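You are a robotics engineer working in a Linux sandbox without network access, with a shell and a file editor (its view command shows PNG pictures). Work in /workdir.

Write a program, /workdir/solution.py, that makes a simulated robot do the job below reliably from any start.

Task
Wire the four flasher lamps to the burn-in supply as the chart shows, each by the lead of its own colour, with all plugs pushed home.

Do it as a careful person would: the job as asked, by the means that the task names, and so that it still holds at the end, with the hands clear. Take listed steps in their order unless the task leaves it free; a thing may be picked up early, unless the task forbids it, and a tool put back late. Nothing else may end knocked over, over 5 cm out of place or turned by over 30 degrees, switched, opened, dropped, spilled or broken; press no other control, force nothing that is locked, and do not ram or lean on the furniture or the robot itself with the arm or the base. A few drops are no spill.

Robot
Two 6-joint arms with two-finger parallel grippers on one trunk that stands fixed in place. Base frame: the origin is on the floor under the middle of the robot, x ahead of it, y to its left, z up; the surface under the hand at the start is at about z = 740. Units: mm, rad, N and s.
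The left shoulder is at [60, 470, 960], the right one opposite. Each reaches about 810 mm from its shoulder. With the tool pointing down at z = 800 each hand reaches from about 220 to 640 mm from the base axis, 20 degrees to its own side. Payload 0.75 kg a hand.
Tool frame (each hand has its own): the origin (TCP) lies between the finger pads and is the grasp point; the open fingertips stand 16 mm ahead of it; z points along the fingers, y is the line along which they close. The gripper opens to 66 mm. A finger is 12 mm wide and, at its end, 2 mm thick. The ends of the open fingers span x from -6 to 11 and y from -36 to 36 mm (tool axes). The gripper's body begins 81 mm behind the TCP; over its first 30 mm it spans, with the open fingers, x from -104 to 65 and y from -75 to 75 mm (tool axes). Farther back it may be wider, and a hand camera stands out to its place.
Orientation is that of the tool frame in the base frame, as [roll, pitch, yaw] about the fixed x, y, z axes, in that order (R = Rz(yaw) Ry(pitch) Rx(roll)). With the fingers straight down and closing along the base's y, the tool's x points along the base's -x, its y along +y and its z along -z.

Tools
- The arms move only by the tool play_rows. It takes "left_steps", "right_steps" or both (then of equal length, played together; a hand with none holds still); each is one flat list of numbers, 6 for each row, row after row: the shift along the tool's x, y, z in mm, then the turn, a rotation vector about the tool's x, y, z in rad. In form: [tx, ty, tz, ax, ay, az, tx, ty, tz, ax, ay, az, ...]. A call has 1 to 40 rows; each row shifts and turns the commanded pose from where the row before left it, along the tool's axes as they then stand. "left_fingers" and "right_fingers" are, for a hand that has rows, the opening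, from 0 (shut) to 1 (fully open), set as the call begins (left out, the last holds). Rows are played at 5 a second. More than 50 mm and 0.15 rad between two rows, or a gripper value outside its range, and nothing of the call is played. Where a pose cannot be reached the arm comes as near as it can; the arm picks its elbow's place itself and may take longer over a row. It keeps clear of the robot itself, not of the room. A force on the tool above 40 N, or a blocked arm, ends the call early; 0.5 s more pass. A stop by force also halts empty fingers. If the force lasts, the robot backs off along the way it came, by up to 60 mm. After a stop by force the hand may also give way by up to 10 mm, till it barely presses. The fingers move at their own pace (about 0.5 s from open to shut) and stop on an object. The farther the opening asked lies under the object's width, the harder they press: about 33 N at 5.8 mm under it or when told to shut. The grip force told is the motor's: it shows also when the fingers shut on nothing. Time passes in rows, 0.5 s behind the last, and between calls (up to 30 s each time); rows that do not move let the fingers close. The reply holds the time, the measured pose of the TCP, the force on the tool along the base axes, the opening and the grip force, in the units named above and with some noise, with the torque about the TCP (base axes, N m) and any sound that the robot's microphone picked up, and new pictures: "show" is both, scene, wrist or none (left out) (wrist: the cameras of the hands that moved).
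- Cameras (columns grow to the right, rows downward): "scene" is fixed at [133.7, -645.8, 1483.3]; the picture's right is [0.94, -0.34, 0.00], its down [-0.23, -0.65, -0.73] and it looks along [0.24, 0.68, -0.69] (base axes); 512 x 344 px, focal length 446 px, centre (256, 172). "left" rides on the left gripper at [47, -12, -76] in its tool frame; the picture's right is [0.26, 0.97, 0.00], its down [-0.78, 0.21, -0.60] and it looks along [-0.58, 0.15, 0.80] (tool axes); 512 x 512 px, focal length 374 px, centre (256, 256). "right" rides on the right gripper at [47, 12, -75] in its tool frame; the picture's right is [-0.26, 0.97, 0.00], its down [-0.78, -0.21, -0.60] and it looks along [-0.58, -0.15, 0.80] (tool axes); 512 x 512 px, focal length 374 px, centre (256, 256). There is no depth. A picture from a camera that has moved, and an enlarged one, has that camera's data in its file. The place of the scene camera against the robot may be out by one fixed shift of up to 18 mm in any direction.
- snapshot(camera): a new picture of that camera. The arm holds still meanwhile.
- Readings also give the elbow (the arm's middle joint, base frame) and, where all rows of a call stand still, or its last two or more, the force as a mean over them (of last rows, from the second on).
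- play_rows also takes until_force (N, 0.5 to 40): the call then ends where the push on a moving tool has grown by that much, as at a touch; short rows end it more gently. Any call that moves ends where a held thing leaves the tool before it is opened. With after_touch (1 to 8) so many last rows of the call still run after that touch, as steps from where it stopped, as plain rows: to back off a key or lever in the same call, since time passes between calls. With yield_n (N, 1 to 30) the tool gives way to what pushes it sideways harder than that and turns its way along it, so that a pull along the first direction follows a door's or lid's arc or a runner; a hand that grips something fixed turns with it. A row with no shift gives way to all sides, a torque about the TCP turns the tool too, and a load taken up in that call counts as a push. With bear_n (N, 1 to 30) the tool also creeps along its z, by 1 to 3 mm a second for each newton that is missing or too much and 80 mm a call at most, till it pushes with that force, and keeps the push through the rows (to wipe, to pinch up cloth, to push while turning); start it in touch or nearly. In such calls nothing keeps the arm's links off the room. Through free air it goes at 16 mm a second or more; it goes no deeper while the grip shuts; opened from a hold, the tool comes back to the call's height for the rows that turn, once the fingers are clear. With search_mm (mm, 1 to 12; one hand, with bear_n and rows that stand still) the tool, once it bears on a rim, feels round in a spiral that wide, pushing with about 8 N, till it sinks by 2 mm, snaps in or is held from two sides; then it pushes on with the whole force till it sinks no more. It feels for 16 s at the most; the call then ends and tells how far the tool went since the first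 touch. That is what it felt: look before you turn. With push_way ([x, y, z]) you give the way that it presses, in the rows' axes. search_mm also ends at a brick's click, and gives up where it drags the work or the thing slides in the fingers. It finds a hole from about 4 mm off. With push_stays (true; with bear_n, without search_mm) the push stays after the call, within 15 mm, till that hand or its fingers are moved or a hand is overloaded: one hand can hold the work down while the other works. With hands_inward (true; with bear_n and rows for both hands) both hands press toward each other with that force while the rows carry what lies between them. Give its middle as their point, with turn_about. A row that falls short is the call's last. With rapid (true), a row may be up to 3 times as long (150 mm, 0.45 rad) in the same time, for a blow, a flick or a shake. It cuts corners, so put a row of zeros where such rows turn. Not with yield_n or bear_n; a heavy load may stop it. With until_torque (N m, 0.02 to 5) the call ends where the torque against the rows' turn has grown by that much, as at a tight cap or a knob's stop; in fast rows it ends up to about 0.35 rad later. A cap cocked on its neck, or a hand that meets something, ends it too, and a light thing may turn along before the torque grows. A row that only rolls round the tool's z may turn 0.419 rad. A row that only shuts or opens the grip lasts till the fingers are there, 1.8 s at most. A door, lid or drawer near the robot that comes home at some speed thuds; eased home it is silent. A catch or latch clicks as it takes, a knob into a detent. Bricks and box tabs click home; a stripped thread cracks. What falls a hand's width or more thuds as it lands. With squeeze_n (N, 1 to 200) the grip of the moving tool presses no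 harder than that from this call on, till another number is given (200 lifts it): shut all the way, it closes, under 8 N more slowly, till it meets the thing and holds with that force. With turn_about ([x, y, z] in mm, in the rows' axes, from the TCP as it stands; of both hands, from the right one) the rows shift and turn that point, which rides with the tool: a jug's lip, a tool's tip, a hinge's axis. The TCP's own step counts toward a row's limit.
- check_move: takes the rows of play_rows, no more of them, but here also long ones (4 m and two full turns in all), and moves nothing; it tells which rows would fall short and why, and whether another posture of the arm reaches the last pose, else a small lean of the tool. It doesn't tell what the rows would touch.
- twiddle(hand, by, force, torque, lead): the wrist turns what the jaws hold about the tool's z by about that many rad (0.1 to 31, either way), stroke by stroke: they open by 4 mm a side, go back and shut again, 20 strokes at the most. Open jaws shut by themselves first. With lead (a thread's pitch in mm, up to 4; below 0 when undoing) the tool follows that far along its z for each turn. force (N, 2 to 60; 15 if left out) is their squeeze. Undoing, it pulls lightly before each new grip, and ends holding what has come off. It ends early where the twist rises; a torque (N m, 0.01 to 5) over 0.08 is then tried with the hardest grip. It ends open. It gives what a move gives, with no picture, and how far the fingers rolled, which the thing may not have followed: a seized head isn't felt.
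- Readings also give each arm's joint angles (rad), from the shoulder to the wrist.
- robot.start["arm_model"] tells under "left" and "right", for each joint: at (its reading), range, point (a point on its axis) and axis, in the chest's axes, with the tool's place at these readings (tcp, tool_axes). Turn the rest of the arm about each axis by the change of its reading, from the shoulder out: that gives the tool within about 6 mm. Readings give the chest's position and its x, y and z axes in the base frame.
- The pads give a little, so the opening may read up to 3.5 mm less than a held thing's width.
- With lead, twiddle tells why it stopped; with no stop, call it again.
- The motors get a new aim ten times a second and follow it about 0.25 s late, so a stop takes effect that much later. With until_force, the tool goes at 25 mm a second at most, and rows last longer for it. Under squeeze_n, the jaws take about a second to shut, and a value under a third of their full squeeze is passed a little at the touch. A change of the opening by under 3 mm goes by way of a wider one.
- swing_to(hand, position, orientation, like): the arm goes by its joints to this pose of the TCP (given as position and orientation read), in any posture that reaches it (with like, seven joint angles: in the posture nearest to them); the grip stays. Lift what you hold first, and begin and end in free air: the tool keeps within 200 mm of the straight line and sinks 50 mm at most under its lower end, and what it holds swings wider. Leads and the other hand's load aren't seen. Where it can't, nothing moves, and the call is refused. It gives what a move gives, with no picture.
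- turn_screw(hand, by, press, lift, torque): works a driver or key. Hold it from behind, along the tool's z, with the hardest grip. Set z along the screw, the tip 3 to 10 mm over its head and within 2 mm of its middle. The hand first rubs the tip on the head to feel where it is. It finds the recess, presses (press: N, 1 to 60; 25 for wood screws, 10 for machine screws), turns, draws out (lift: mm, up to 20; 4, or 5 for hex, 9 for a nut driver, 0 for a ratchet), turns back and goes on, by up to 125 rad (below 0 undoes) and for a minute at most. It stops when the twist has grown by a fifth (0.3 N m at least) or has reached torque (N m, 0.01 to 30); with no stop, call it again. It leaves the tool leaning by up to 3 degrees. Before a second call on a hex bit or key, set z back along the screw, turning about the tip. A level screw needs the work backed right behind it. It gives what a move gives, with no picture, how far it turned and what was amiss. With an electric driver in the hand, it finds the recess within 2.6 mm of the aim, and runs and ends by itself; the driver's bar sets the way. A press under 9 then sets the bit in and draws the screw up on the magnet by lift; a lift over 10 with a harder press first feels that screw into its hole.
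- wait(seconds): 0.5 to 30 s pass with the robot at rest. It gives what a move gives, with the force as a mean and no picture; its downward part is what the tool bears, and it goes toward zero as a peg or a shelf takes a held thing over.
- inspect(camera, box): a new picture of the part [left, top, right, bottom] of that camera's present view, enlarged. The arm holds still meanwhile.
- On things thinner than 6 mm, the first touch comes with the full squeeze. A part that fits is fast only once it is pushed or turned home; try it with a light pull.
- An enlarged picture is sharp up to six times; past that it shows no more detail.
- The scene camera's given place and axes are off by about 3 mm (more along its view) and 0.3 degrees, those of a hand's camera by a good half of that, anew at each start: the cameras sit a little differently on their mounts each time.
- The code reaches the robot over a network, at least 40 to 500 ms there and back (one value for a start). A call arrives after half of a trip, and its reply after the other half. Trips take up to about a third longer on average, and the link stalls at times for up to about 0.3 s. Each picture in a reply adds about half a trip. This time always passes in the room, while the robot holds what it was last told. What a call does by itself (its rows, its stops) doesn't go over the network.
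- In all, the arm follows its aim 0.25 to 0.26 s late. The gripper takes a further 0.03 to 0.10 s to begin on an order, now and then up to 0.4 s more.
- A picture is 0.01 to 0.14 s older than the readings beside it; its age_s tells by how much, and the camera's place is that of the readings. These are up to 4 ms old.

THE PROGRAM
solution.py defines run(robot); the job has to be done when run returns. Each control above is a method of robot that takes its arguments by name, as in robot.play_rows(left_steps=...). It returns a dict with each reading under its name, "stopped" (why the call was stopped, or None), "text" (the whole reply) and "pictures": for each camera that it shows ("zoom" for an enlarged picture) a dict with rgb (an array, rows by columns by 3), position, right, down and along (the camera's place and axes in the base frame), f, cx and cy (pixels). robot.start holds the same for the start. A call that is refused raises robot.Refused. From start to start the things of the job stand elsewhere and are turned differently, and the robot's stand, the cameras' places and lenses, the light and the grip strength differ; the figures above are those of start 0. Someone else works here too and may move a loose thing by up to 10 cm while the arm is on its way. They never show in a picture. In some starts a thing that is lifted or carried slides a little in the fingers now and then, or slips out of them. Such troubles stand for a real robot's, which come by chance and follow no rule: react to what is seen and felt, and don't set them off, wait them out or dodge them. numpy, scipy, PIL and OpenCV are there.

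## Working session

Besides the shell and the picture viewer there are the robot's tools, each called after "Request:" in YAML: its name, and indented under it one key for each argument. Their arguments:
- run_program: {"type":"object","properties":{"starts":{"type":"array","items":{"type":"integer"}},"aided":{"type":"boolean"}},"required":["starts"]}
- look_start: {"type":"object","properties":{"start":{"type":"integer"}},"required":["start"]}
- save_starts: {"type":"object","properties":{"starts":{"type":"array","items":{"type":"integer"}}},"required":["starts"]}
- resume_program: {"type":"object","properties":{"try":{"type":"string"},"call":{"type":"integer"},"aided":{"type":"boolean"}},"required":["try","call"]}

Start 0 reads:
time_s: 0.0
left_position: [344.9, 72.1, 983.4]
left_orientation: [3.122, -0.014, 3.136]
left_force: [-0.8, -0.1, -0.2]
left_wrist_torque: [-0.01, 0.0, -0.02]
left_gripper_width: 66.1
left_finger_force: 0.1
left_joint angles: [0.949, 0.492, 0.0, 1.122, 0.002, 1.552, 0.942]
left_elbow: [172.9, 311.8, 1198.0]
right_position: [322.5, -144.1, 1022.4]
right_orientation: [-3.126, -0.014, -3.136]
right_force: [0.8, 0.5, -0.4]
right_wrist_torque: [0.0, -0.02, 0.02]
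right_gripper_width: 65.8
right_finger_force: 0.1
right_joint angles: [0.892, 0.218, 0.0, 1.412, 0.002, 1.532, 0.887]
right_elbow: [136.7, -374.3, 1237.5]
chest position: [-0.0, -0.0, 959.9]
chest axes: [[1.0, -0.0002, 0.0], [0.0002, 1.0, 0.0], [0.0, 0.0, 1.0]]
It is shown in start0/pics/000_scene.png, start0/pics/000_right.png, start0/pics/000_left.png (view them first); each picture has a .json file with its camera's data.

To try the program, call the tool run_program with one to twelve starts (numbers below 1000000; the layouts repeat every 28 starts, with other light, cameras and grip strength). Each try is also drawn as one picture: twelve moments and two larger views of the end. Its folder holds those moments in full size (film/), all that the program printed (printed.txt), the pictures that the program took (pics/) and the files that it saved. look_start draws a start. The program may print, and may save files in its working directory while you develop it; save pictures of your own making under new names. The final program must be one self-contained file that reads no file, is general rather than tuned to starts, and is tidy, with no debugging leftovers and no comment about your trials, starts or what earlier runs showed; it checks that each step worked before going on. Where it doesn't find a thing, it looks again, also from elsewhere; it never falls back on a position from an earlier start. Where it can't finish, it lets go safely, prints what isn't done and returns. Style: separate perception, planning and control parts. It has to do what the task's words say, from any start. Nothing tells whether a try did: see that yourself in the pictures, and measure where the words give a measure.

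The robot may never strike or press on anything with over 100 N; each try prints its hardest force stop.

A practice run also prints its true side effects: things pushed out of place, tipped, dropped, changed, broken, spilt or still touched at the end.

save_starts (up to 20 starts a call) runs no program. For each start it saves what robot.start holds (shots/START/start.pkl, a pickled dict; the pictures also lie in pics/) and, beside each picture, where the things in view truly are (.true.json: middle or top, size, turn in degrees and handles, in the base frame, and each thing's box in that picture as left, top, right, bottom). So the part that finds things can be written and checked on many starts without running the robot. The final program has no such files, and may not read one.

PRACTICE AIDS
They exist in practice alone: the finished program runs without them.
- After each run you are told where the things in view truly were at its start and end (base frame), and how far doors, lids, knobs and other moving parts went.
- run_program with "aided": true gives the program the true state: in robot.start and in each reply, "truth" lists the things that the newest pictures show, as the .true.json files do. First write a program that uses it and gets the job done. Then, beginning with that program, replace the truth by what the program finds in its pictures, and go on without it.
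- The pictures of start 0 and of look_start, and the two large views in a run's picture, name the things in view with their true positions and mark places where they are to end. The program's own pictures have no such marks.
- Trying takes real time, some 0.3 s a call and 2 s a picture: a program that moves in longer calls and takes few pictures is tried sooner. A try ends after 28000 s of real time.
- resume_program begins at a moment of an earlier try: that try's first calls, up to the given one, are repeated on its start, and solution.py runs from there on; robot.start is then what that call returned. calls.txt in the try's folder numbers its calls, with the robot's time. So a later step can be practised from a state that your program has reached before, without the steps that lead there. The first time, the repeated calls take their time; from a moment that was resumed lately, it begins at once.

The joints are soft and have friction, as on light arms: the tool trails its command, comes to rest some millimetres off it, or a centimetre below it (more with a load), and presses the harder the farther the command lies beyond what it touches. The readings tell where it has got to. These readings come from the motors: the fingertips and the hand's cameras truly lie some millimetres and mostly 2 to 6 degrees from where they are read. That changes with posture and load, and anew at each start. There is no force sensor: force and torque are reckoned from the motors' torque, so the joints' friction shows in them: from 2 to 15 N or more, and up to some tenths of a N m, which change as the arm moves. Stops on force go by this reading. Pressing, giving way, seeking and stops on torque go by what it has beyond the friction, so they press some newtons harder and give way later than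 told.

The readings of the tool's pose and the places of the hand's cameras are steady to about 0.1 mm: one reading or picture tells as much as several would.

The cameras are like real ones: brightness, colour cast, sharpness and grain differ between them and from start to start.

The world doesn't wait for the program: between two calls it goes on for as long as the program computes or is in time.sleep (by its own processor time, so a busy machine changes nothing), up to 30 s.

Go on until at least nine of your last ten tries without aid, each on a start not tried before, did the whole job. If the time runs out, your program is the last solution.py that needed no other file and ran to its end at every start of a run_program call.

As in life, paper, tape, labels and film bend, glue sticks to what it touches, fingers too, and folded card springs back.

```bash
cd /workdir; ls -laR . | head -50; cat start0/pics/*.json; nproc; free -g; python3 -c "import cv2, scipy, numpy; print(cv2.__version__, scipy.__version__, numpy.__version__)"; pip list 2>/dev/null
```

```text
.:
total 16
drwxr-xr-x  4 agent agent 4096 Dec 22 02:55 .
drwxr-xr-x 22 root  root  4096 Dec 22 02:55 ..
drwxr-xr-x  2 agent agent 4096 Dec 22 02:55 pics
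drwxr-xr-x  3 agent agent 4096 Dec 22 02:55 start0

./pics:
total 8
drwxr-xr-x 2 agent agent 4096 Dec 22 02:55 .
drwxr-xr-x 4 agent agent 4096 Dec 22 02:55 ..

./start0:
total 12
drwxr-xr-x 3 agent agent 4096 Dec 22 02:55 .
drwxr-xr-x 4 agent agent 4096 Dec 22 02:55 ..
drwxr-xr-x 2 agent agent 4096 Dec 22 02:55 pics

./start0/pics:
total 912
drwxr-xr-x 2 agent agent   4096 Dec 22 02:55 .
drwxr-xr-x 3 agent agent   4096 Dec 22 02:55 ..
-rw-r--r-- 1 agent agent    195 Jan  1  1970 000_left.json
-rw-r--r-- 1 agent agent 332313 Jan  1  1970 000_left.png
-rw-r--r-- 1 agent agent    197 Jan  1  1970 000_right.json
-rw-r--r-- 1 agent agent 306834 Jan  1  1970 000_right.png
-rw-r--r-- 1 agent agent    196 Jan  1  1970 000_scene.json
-rw-r--r-- 1 agent agent 269598 Jan  1  1970 000_scene.png
{"position": [299.8, 57.1, 1059.0], "right": [-0.2506, 0.9678, 0.0222], "down": [0.7863, 0.1902, 0.5879], "along": [0.5647, 0.1648, -0.8087], "f": 374.0, "cx": 256.0, "cy": 256.0, "age_s": 0.035}{"position": [275.0, -131.3, 1098.6], "right": [0.251, 0.9679, -0.0179], "down": [0.7859, -0.193, 0.5874], "along": [0.5651, -0.1615, -0.8091], "f": 374.0, "cx": 256.0, "cy": 256.0, "age_s": 0.035}{"position": [133.7, -645.8, 1483.3], "right": [0.9412, -0.3378, 0.0], "down": [-0.2326, -0.6481, -0.7251], "along": [0.2449, 0.6825, -0.6886], "f": 446.1, "cx": 256.0, "cy": 172.0, "age_s": 0.04}2
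               total        used        free      shared  buff/cache   available
Mem:               3           0           3           0           0           3
Swap:              0           0           0
4.12.0 1.16.1 2.3.5
```

View /workdir/start0/pics/000_scene.png

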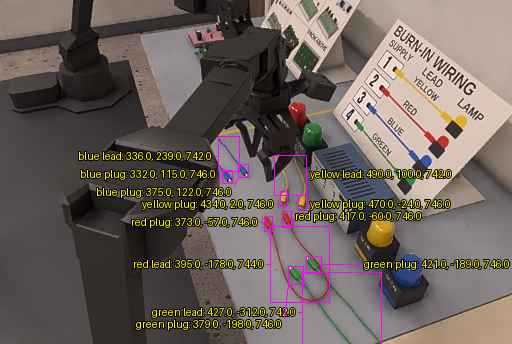

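View /workdir/start0/pics/000_right.png

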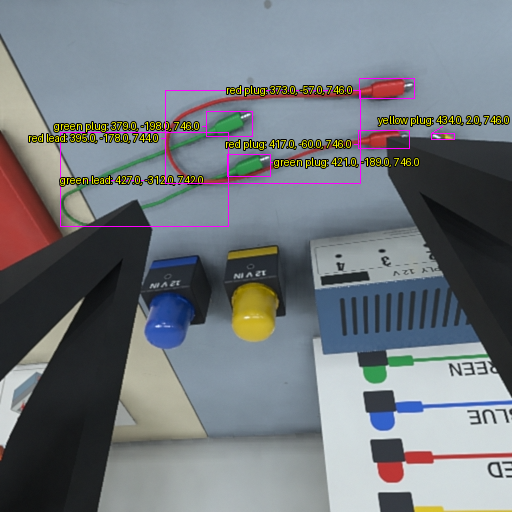

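View /workdir/start0/pics/000_left.png

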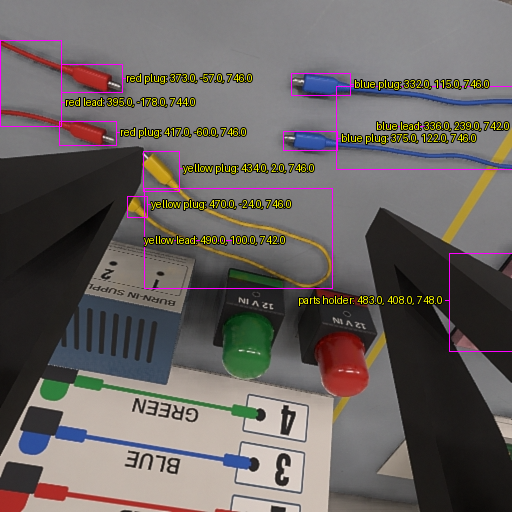

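Request:
save_starts:
  starts: [0,1,2,3,4,5,6,7,8,9,10,11,12,13,14,15,16,17,18,19]

```text
shots/0: start.pkl, pics/000_scene.true.json, pics/000_right.true.json, pics/000_left.true.json
shots/1: start.pkl, pics/000_scene.true.json, pics/000_right.true.json, pics/000_left.true.json
shots/2: start.pkl, pics/000_scene.true.json, pics/000_right.true.json, pics/000_left.true.json
shots/3: start.pkl, pics/000_scene.true.json, pics/000_right.true.json, pics/000_left.true.json
shots/4: start.pkl, pics/000_scene.true.json, pics/000_right.true.json, pics/000_left.true.json
shots/5: start.pkl, pics/000_scene.true.json, pics/000_right.true.json, pics/000_left.true.json
shots/6: start.pkl, pics/000_scene.true.json, pics/000_right.true.json, pics/000_left.true.json
shots/7: start.pkl, pics/000_scene.true.json, pics/000_right.true.json, pics/000_left.true.json
shots/8: start.pkl, pics/000_scene.true.json, pics/000_right.true.json, pics/000_left.true.json
shots/9: start.pkl, pics/000_scene.true.json, pics/000_right.true.json, pics/000_left.true.json
shots/10: start.pkl, pics/000_scene.true.json, pics/000_right.true.json, pics/000_left.true.json
shots/11: start.pkl, pics/000_scene.true.json, pics/000_right.true.json, pics/000_left.true.json
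shots/12: start.pkl, pics/000_scene.true.json, pics/000_right.true.json, pics/000_left.true.json
shots/13: start.pkl, pics/000_scene.true.json, pics/000_right.true.json, pics/000_left.true.json
shots/14: start.pkl, pics/000_scene.true.json, pics/000_right.true.json, pics/000_left.true.json
shots/15: start.pkl, pics/000_scene.true.json, pics/000_right.true.json, pics/000_left.true.json
shots/16: start.pkl, pics/000_scene.true.json, pics/000_right.true.json, pics/000_left.true.json
shots/17: start.pkl, pics/000_scene.true.json, pics/000_right.true.json, pics/000_left.true.json
shots/18: start.pkl, pics/000_scene.true.json, pics/000_right.true.json, pics/000_left.true.json
shots/19: start.pkl, pics/000_scene.true.json, pics/000_right.true.json, pics/000_left.true.json
```

Request:
look_start:
  start: 1

```text
time_s: 0.0
left_position: [270.9, 102.4, 1055.9]
left_orientation: [3.121, -0.01, 3.136]
left_force: [0.3, -0.7, -0.9]
left_wrist_torque: [-0.02, 0.03, 0.01]
left_gripper_width: 65.7
left_finger_force: 0.1
left_joint angles: [1.049, 0.239, 0.0, 1.269, 0.0, 1.656, 1.044]
left_elbow: [126.1, 360.9, 1238.2]
right_position: [307.7, -173.8, 1112.1]
right_orientation: [-3.127, -0.01, -3.138]
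right_force: [-0.1, 0.2, 0.6]
right_wrist_torque: [0.01, -0.03, -0.03]
right_gripper_width: 66.0
right_finger_force: 0.1
right_joint angles: [0.874, 0.124, 0.0, 1.239, 0.0, 1.796, 0.871]
right_elbow: [117.8, -394.8, 1250.1]
chest position: [0.1, -0.0, 960.0]
chest axes: [[1.0, 0.0, 0.0], [0.0, 1.0, 0.0], [0.0, 0.0, 1.0]]
pictures: runs/002_start1/pics/000_scene.png, runs/002_start1/pics/000_right.png, runs/002_start1/pics/000_left.png
```

Request:
save_starts:
  starts: [20,21,22,23,24,25,26,27]

```text
shots/20: start.pkl, pics/000_scene.true.json, pics/000_right.true.json, pics/000_left.true.json
shots/21: start.pkl, pics/000_scene.true.json, pics/000_right.true.json, pics/000_left.true.json
shots/22: start.pkl, pics/000_scene.true.json, pics/000_right.true.json, pics/000_left.true.json
shots/23: start.pkl, pics/000_scene.true.json, pics/000_right.true.json, pics/000_left.true.json
shots/24: start.pkl, pics/000_scene.true.json, pics/000_right.true.json, pics/000_left.true.json
shots/25: start.pkl, pics/000_scene.true.json, pics/000_right.true.json, pics/000_left.true.json
shots/26: start.pkl, pics/000_scene.true.json, pics/000_right.true.json, pics/000_left.true.json
shots/27: start.pkl, pics/000_scene.true.json, pics/000_right.true.json, pics/000_left.true.json
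```

```bash
cd /workdir; ls shots/0 shots/0/pics; for f in shots/0/pics/*.true.json; do echo $f; cat $f; echo; done; python3 -c "
import pickle
d=pickle.load(open('shots/0/start.pkl','rb'))
for k,v in d.items():
    if k=='pictures':
        for c,p in v.items(): print(c,{kk:(vv if kk!='rgb' else vv.shape) for kk,vv in p.items()})
    else: print(k,v)
"
```

```text
shots/0:
pics
start.pkl

shots/0/pics:
000_left.json
000_left.png
000_left.true.json
000_right.json
000_right.png
000_right.true.json
000_scene.json
000_scene.png
000_scene.true.json
shots/0/pics/000_left.true.json
{"time_s": 0.0, "things": [{"name": "blue lead", "centre": [336.0, 239.0, 742.0], "corners": [[372.0, 142.0, 746.0], [341.0, 324.0, 742.0], [310.0, 321.0, 742.0], [329.0, 136.0, 746.0]], "top_z": 746.0, "box": [336, 86, 512, 169]}, {"name": "blue plug", "centre": [332.0, 115.0, 746.0], "size": [12.0, 12.0, 46.0], "yaw": 105.0, "tilt": 90, "foot_top_z": [740.0, 752.0], "box": [291, 73, 350, 95]}, {"name": "blue plug", "centre": [375.0, 122.0, 746.0], "size": [12.0, 12.0, 46.0], "yaw": 105.0, "tilt": 90, "foot_top_z": [740.0, 752.0], "box": [283, 131, 337, 150]}, {"name": "yellow lead", "centre": [490.0, 100.0, 742.0], "corners": [[524.0, 175.0, 742.0], [489.0, 184.0, 742.0], [446.0, 18.0, 746.0], [482.0, -8.0, 746.0]], "top_z": 746.0, "box": [144, 188, 332, 288]}, {"name": "yellow plug", "centre": [434.0, 2.0, 746.0], "size": [12.0, 12.0, 46.0], "yaw": 52.0, "tilt": 90, "foot_top_z": [740.0, 752.0], "box": [143, 151, 179, 191]}, {"name": "yellow plug", "centre": [470.0, -24.0, 746.0], "size": [12.0, 12.0, 46.0], "yaw": 60.0, "tilt": 90, "foot_top_z": [740.0, 752.0], "box": [127, 196, 147, 217]}, {"name": "green lead", "centre": [427.0, -312.0, 742.0], "corners": [[460.0, -392.0, 742.0], [426.0, -209.0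, 746.0], [383.0, -219.0, 746.0], [432.0, -401.0, 742.0]], "top_z": 746.0}, {"name": "green plug", "centre": [379.0, -198.0, 746.0], "size": [12.0, 12.0, 46.0], "yaw": -72.0, "tilt": 90, "foot_top_z": [740.0, 752.0]}, {"name": "green plug", "centre": [421.0, -189.0, 746.0], "size": [12.0, 12.0, 46.0], "yaw": -86.0, "tilt": 90, "foot_top_z": [740.0, 752.0]}, {"name": "red lead", "centre": [395.0, -178.0, 744.0], "corners": [[416.0, -81.0, 746.0], [372.0, -78.0, 746.0], [371.0, -252.0, 743.0], [422.0, -253.0, 749.0]], "top_z": 749.0, "box": [0, 40, 61, 126]}, {"name": "red plug", "centre": [373.0, -57.0, 746.0], "size": [12.0, 12.0, 46.0], "yaw": -104.0, "tilt": 90, "foot_top_z": [740.0, 752.0], "box": [61, 64, 122, 92]}, {"name": "red plug", "centre": [417.0, -60.0, 746.0], "size": [12.0, 12.0, 46.0], "yaw": -72.0, "tilt": 90, "foot_top_z": [740.0, 752.0], "box": [59, 121, 116, 145]}, {"name": "parts holder", "centre": [483.0, 408.0, 748.0], "size": [100.0, 140.0, 17.0], "yaw": -90.0, "tilt": 0, "foot_top_z": [740.0, 757.0], "box": [449, 253, 512, 351]}]}
shots/0/pics/000_right.true.json
{"time_s": 0.0, "things": [{"name": "blue lead", "centre": [336.0, 239.0, 742.0], "corners": [[372.0, 142.0, 746.0], [341.0, 324.0, 742.0], [310.0, 321.0, 742.0], [329.0, 136.0, 746.0]], "top_z": 746.0}, {"name": "blue plug", "centre": [332.0, 115.0, 746.0], "size": [12.0, 12.0, 46.0], "yaw": 105.0, "tilt": 90, "foot_top_z": [740.0, 752.0]}, {"name": "blue plug", "centre": [375.0, 122.0, 746.0], "size": [12.0, 12.0, 46.0], "yaw": 105.0, "tilt": 90, "foot_top_z": [740.0, 752.0]}, {"name": "yellow lead", "centre": [490.0, 100.0, 742.0], "corners": [[524.0, 175.0, 742.0], [489.0, 184.0, 742.0], [446.0, 18.0, 746.0], [482.0, -8.0, 746.0]], "top_z": 746.0}, {"name": "yellow plug", "centre": [434.0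, 2.0, 746.0], "size": [12.0, 12.0, 46.0], "yaw": 52.0, "tilt": 90, "foot_top_z": [740.0, 752.0], "box": [431, 133, 454, 139]}, {"name": "yellow plug", "centre": [470.0, -24.0, 746.0], "size": [12.0, 12.0, 46.0], "yaw": 60.0, "tilt": 90, "foot_top_z": [740.0, 752.0]}, {"name": "green lead", "centre": [427.0, -312.0, 742.0], "corners": [[460.0, -392.0, 742.0], [426.0, -209.0, 746.0], [383.0, -219.0, 746.0], [432.0, -401.0, 742.0]], "top_z": 746.0, "box": [60, 132, 228, 226]}, {"name": "green plug", "centre": [379.0, -198.0, 746.0], "size": [12.0, 12.0, 46.0], "yaw": -72.0, "tilt": 90, "foot_top_z": [740.0, 752.0], "box": [206, 111, 252, 136]}, {"name": "green plug", "centre": [421.0, -189.0, 746.0], "size": [12.0, 12.0, 46.0], "yaw": -86.0, "tilt": 90, "foot_top_z": [740.0, 752.0], "box": [227, 154, 270, 176]}, {"name": "red lead", "centre": [395.0, -178.0, 744.0], "corners": [[416.0, -81.0, 746.0], [372.0, -78.0, 746.0], [371.0, -252.0, 743.0], [422.0, -253.0, 749.0]], "top_z": 749.0, "box": [165, 90, 360, 183]}, {"name": "red plug", "centre": [373.0, -57.0, 746.0], "size": [12.0, 12.0, 46.0], "yaw": -104.0, "tilt": 90, "foot_top_z": [740.0, 752.0], "box": [359, 78, 414, 98]}, {"name": "red plug", "centre": [417.0, -60.0, 746.0], "size": [12.0, 12.0, 46.0], "yaw": -72.0, "tilt": 90, "foot_top_z": [740.0, 752.0], "box": [358, 130, 409, 148]}, {"name": "parts holder", "centre": [483.0, 408.0, 748.0], "size": [100.0, 140.0, 17.0], "yaw": -90.0, "tilt": 0, "foot_top_z": [740.0, 757.0]}]}
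shots/0/pics/000_scene.true.json
{"time_s": 0.0, "things": [{"name": "blue lead", "centre": [336.0, 239.0, 742.0], "corners": [[372.0, 142.0, 746.0], [341.0, 324.0, 742.0], [310.0, 321.0, 742.0], [329.0, 136.0, 746.0]], "top_z": 746.0, "box": [218, 136, 239, 171]}, {"name": "blue plug", "centre": [332.0, 115.0, 746.0], "size": [12.0, 12.0, 46.0], "yaw": 105.0, "tilt": 90, "foot_top_z": [740.0, 752.0], "box": [222, 170, 232, 183]}, {"name": "blue plug", "centre": [375.0, 122.0, 746.0], "size": [12.0, 12.0, 46.0], "yaw": 105.0, "tilt": 90, "foot_top_z": [740.0, 752.0], "box": [238, 164, 248, 177]}, {"name": "yellow lead", "centre": [490.0, 100.0, 742.0], "corners": [[524.0, 175.0, 742.0], [489.0, 184.0, 742.0], [446.0, 18.0, 746.0], [482.0, -8.0, 746.0]], "top_z": 746.0, "box": [274, 155, 306, 195]}, {"name": "yellow plug", "centre": [434.0, 2.0, 746.0], "size": [12.0, 12.0, 46.0], "yaw": 52.0, "tilt": 90, "foot_top_z": [740.0, 752.0], "box": [280, 191, 287, 206]}, {"name": "yellow plug", "centre": [470.0, -24.0, 746.0], "size": [12.0, 12.0, 46.0], "yaw": 60.0, "tilt": 90, "foot_top_z": [740.0, 752.0], "box": [298, 195, 306, 210]}, {"name": "green lead", "centre": [427.0, -312.0, 742.0], "corners": [[460.0, -392.0, 742.0], [426.0, -209.0, 746.0], [383.0, -219.0, 746.0], [432.0, -401.0, 742.0]], "top_z": 746.0, "box": [302, 272, 381, 344]}, {"name": "green plug", "centre": [379.0, -198.0, 746.0], "size": [12.0, 12.0, 46.0], "yaw": -72.0, "tilt": 90, "foot_top_z": [740.0, 752.0], "box": [288, 266, 303, 284]}, {"name": "green plug", "centre": [421.0, -189.0, 746.0], "size": [12.0, 12.0, 46.0], "yaw": -86.0, "tilt": 90, "foot_top_z": [740.0, 752.0], "box": [306, 256, 321, 273]}, {"name": "red lead", "centre": [395.0, -178.0, 744.0], "corners": [[416.0, -81.0, 746.0], [372.0, -78.0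, 746.0], [371.0, -252.0, 743.0], [422.0, -253.0, 749.0]], "top_z": 749.0, "box": [270, 226, 329, 302]}, {"name": "red plug", "centre": [373.0, -57.0, 746.0], "size": [12.0, 12.0, 46.0], "yaw": -104.0, "tilt": 90, "foot_top_z": [740.0, 752.0], "box": [264, 216, 272, 231]}, {"name": "red plug", "centre": [417.0, -60.0, 746.0], "size": [12.0, 12.0, 46.0], "yaw": -72.0, "tilt": 90, "foot_top_z": [740.0, 752.0], "box": [282, 211, 291, 227]}, {"name": "parts holder", "centre": [483.0, 408.0, 748.0], "size": [100.0, 140.0, 17.0], "yaw": -90.0, "tilt": 0, "foot_top_z": [740.0, 757.0]}]}
stopped None
text time_s: 0.0
left_position: [344.9, 72.1, 983.4]
left_orientation: [3.122, -0.014, 3.136]
left_force: [-0.8, -0.1, -0.2]
left_wrist_torque: [-0.01, 0.0, -0.02]
left_gripper_width: 66.1
left_finger_force: 0.1
left_joint angles: [0.949, 0.492, 0.0, 1.122, 0.002, 1.552, 0.942]
left_elbow: [172.9, 311.8, 1198.0]
right_position: [322.5, -144.1, 1022.4]
right_orientation: [-3.126, -0.014, -3.136]
right_force: [0.8, 0.5, -0.4]
right_wrist_torque: [0.0, -0.02, 0.02]
right_gripper_width: 65.8
right_finger_force: 0.1
right_joint angles: [0.892, 0.218, 0.0, 1.412, 0.002, 1.532, 0.887]
right_elbow: [136.7, -374.3, 1237.5]
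chest position: [-0.0, -0.0, 959.9]
chest axes: [[1.0, -0.0002, 0.0], [0.0002, 1.0, 0.0], [0.0, 0.0, 1.0]]
time_s 0.0
left_position [344.9, 72.1, 983.4]
left_orientation [3.122, -0.014, 3.136]
left_force [-0.8, -0.1, -0.2]
left_wrist_torque [-0.01, 0.0, -0.02]
left_gripper_width 66.1
left_finger_force 0.1
left_joint angles [0.949, 0.492, 0.0, 1.122, 0.002, 1.552, 0.942]
left_elbow [172.9, 311.8, 1198.0]
right_position [322.5, -144.1, 1022.4]
right_orientation [-3.126, -0.014, -3.136]
right_force [0.8, 0.5, -0.4]
right_wrist_torque [0.0, -0.02, 0.02]
right_gripper_width 65.8
right_finger_force 0.1
right_joint angles [0.892, 0.218, 0.0, 1.412, 0.002, 1.532, 0.887]
right_elbow [136.7, -374.3, 1237.5]
chest position [-0.0, -0.0, 959.9]
chest axes [[1.0, -0.0002, 0.0], [0.0002, 1.0, 0.0], [0.0, 0.0, 1.0]]
scene {'position': array([ 133.7, -645.8, 1483.3]), 'right': array([ 0.9412, -0.3378,  0.    ]), 'down': array([-0.2326, -0.6481, -0.7251]), 'along': array([ 0.2449,  0.6825, -0.6886]), 'f': 446.1, 'cx': 256.0, 'cy': 172.0, 'age_s': 0.04, 'rgb': (344, 512, 3)}
right {'position': array([ 275. , -131.3, 1098.6]), 'right': array([ 0.251 ,  0.9679, -0.0179]), 'down': array([ 0.7859, -0.193 ,  0.5874]), 'along': array([ 0.5651, -0.1615, -0.8091]), 'f': 374.0, 'cx': 256.0, 'cy': 256.0, 'age_s': 0.035, 'rgb': (512, 512, 3)}
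left {'position': array([ 299.8,   57.1, 1059. ]), 'right': array([-0.2506,  0.9678,  0.0222]), 'down': array([0.7863, 0.1902, 0.5879]), 'along': array([ 0.5647,  0.1648, -0.8087]), 'f': 374.0, 'cx': 256.0, 'cy': 256.0, 'age_s': 0.035, 'rgb': (512, 512, 3)}
arm_model {'left': {'at': [0.94859, 0.49253, 0.0, 1.12172, 0.00175, 1.55142, 0.9423], 'range': [[-3.05433, 3.05433], [-1.81514, 1.22173], [0.0, 0.0], [0.03491, 3.10669], [-3.05433, 3.05433], [-1.8326, 2.19911], [-3.05433, 3.05433]], 'point': [[60.0, 470.0, -48.1], [60.0, 470.0, 0.0], [60.0, 470.0, 0.0], [173.3, 312.1, 236.2], [289.7, 149.7, 227.5], [347.9, 68.5, 223.2], [346.3, 70.5, 118.4]], 'axis': [[0.0, 0.0, -1.0], [0.8126, 0.5828, 0.0], [0.0, 0.0, 0.0], [0.8126, 0.5828, 0.0], [-0.5823, 0.8118, 0.0434], [0.8125, 0.5829, -0.0018], [0.0155, -0.0184, 0.9997]], 'slides': [False, False, False, False, False, False, False], 'tcp': [344.9, 72.2, 23.5], 'tool_axes': [[-0.9999, 0.0053, 0.0148], [0.0056, 0.9998, 0.0184], [-0.0147, 0.0184, -0.9997]]}, 'right': {'at': [0.89169, 0.21904, 0.0, 1.4111, 0.00209, 1.53275, 0.88593], 'range': [[-3.05433, 3.05433], [-1.81514, 1.22173], [0.0, 0.0], [0.03491, 3.10669], [-3.05433, 3.05433], [-1.8326, 2.19911], [-3.05433, 3.05433]], 'point': [[60.0, -470.0, -48.0], [60.0, -470.0, 0.0], [60.0, -470.0, 0.0], [137.4, -374.1, 279.9], [262.8, -218.7, 268.0], [325.5, -141.0, 262.1], [323.9, -142.6, 157.4]], 'axis': [[0.0, 0.0, 1.0], [-0.7782, 0.6281, 0.0], [0.0, 0.0, 0.0], [-0.7782, 0.6281, 0.0], [0.6269, 0.7768, -0.0593], [-0.7781, 0.6282, 0.0021], [-0.015, -0.0152, -0.9998]], 'slides': [False, False, False, False, False, False, False], 'tcp': [322.6, -144.0, 62.4], 'tool_axes': [[-0.9999, -0.0049, 0.0143], [-0.0051, 0.9999, -0.0151], [-0.0142, -0.0152, -0.9998]]}}
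```

```bash
cd /workdir; mkdir -p tmp; cat > tools_sheet.py <<'EOF'
import pickle, numpy as np, cv2, sys
from PIL import Image
def load(s): return pickle.load(open(f'shots/{s}/start.pkl','rb'))
for k in range(3):
    ims=[]
    for s in range(k*12,min(28,k*12+12)):
        im=load(s)['pictures']['scene']['rgb'].copy()
        cv2.putText(im,str(s),(5,25),0,0.9,(255,255,0),2)
        ims.append(im)
    while len(ims)%3: ims.append(np.zeros_like(ims[0]))
    rows=[np.hstack(ims[i:i+3]) for i in range(0,len(ims),3)]
    Image.fromarray(np.vstack(rows)).save(f'tmp/scene_sheet{k}.png')
EOF
python3 tools_sheet.py
```

```text
(no output)
```

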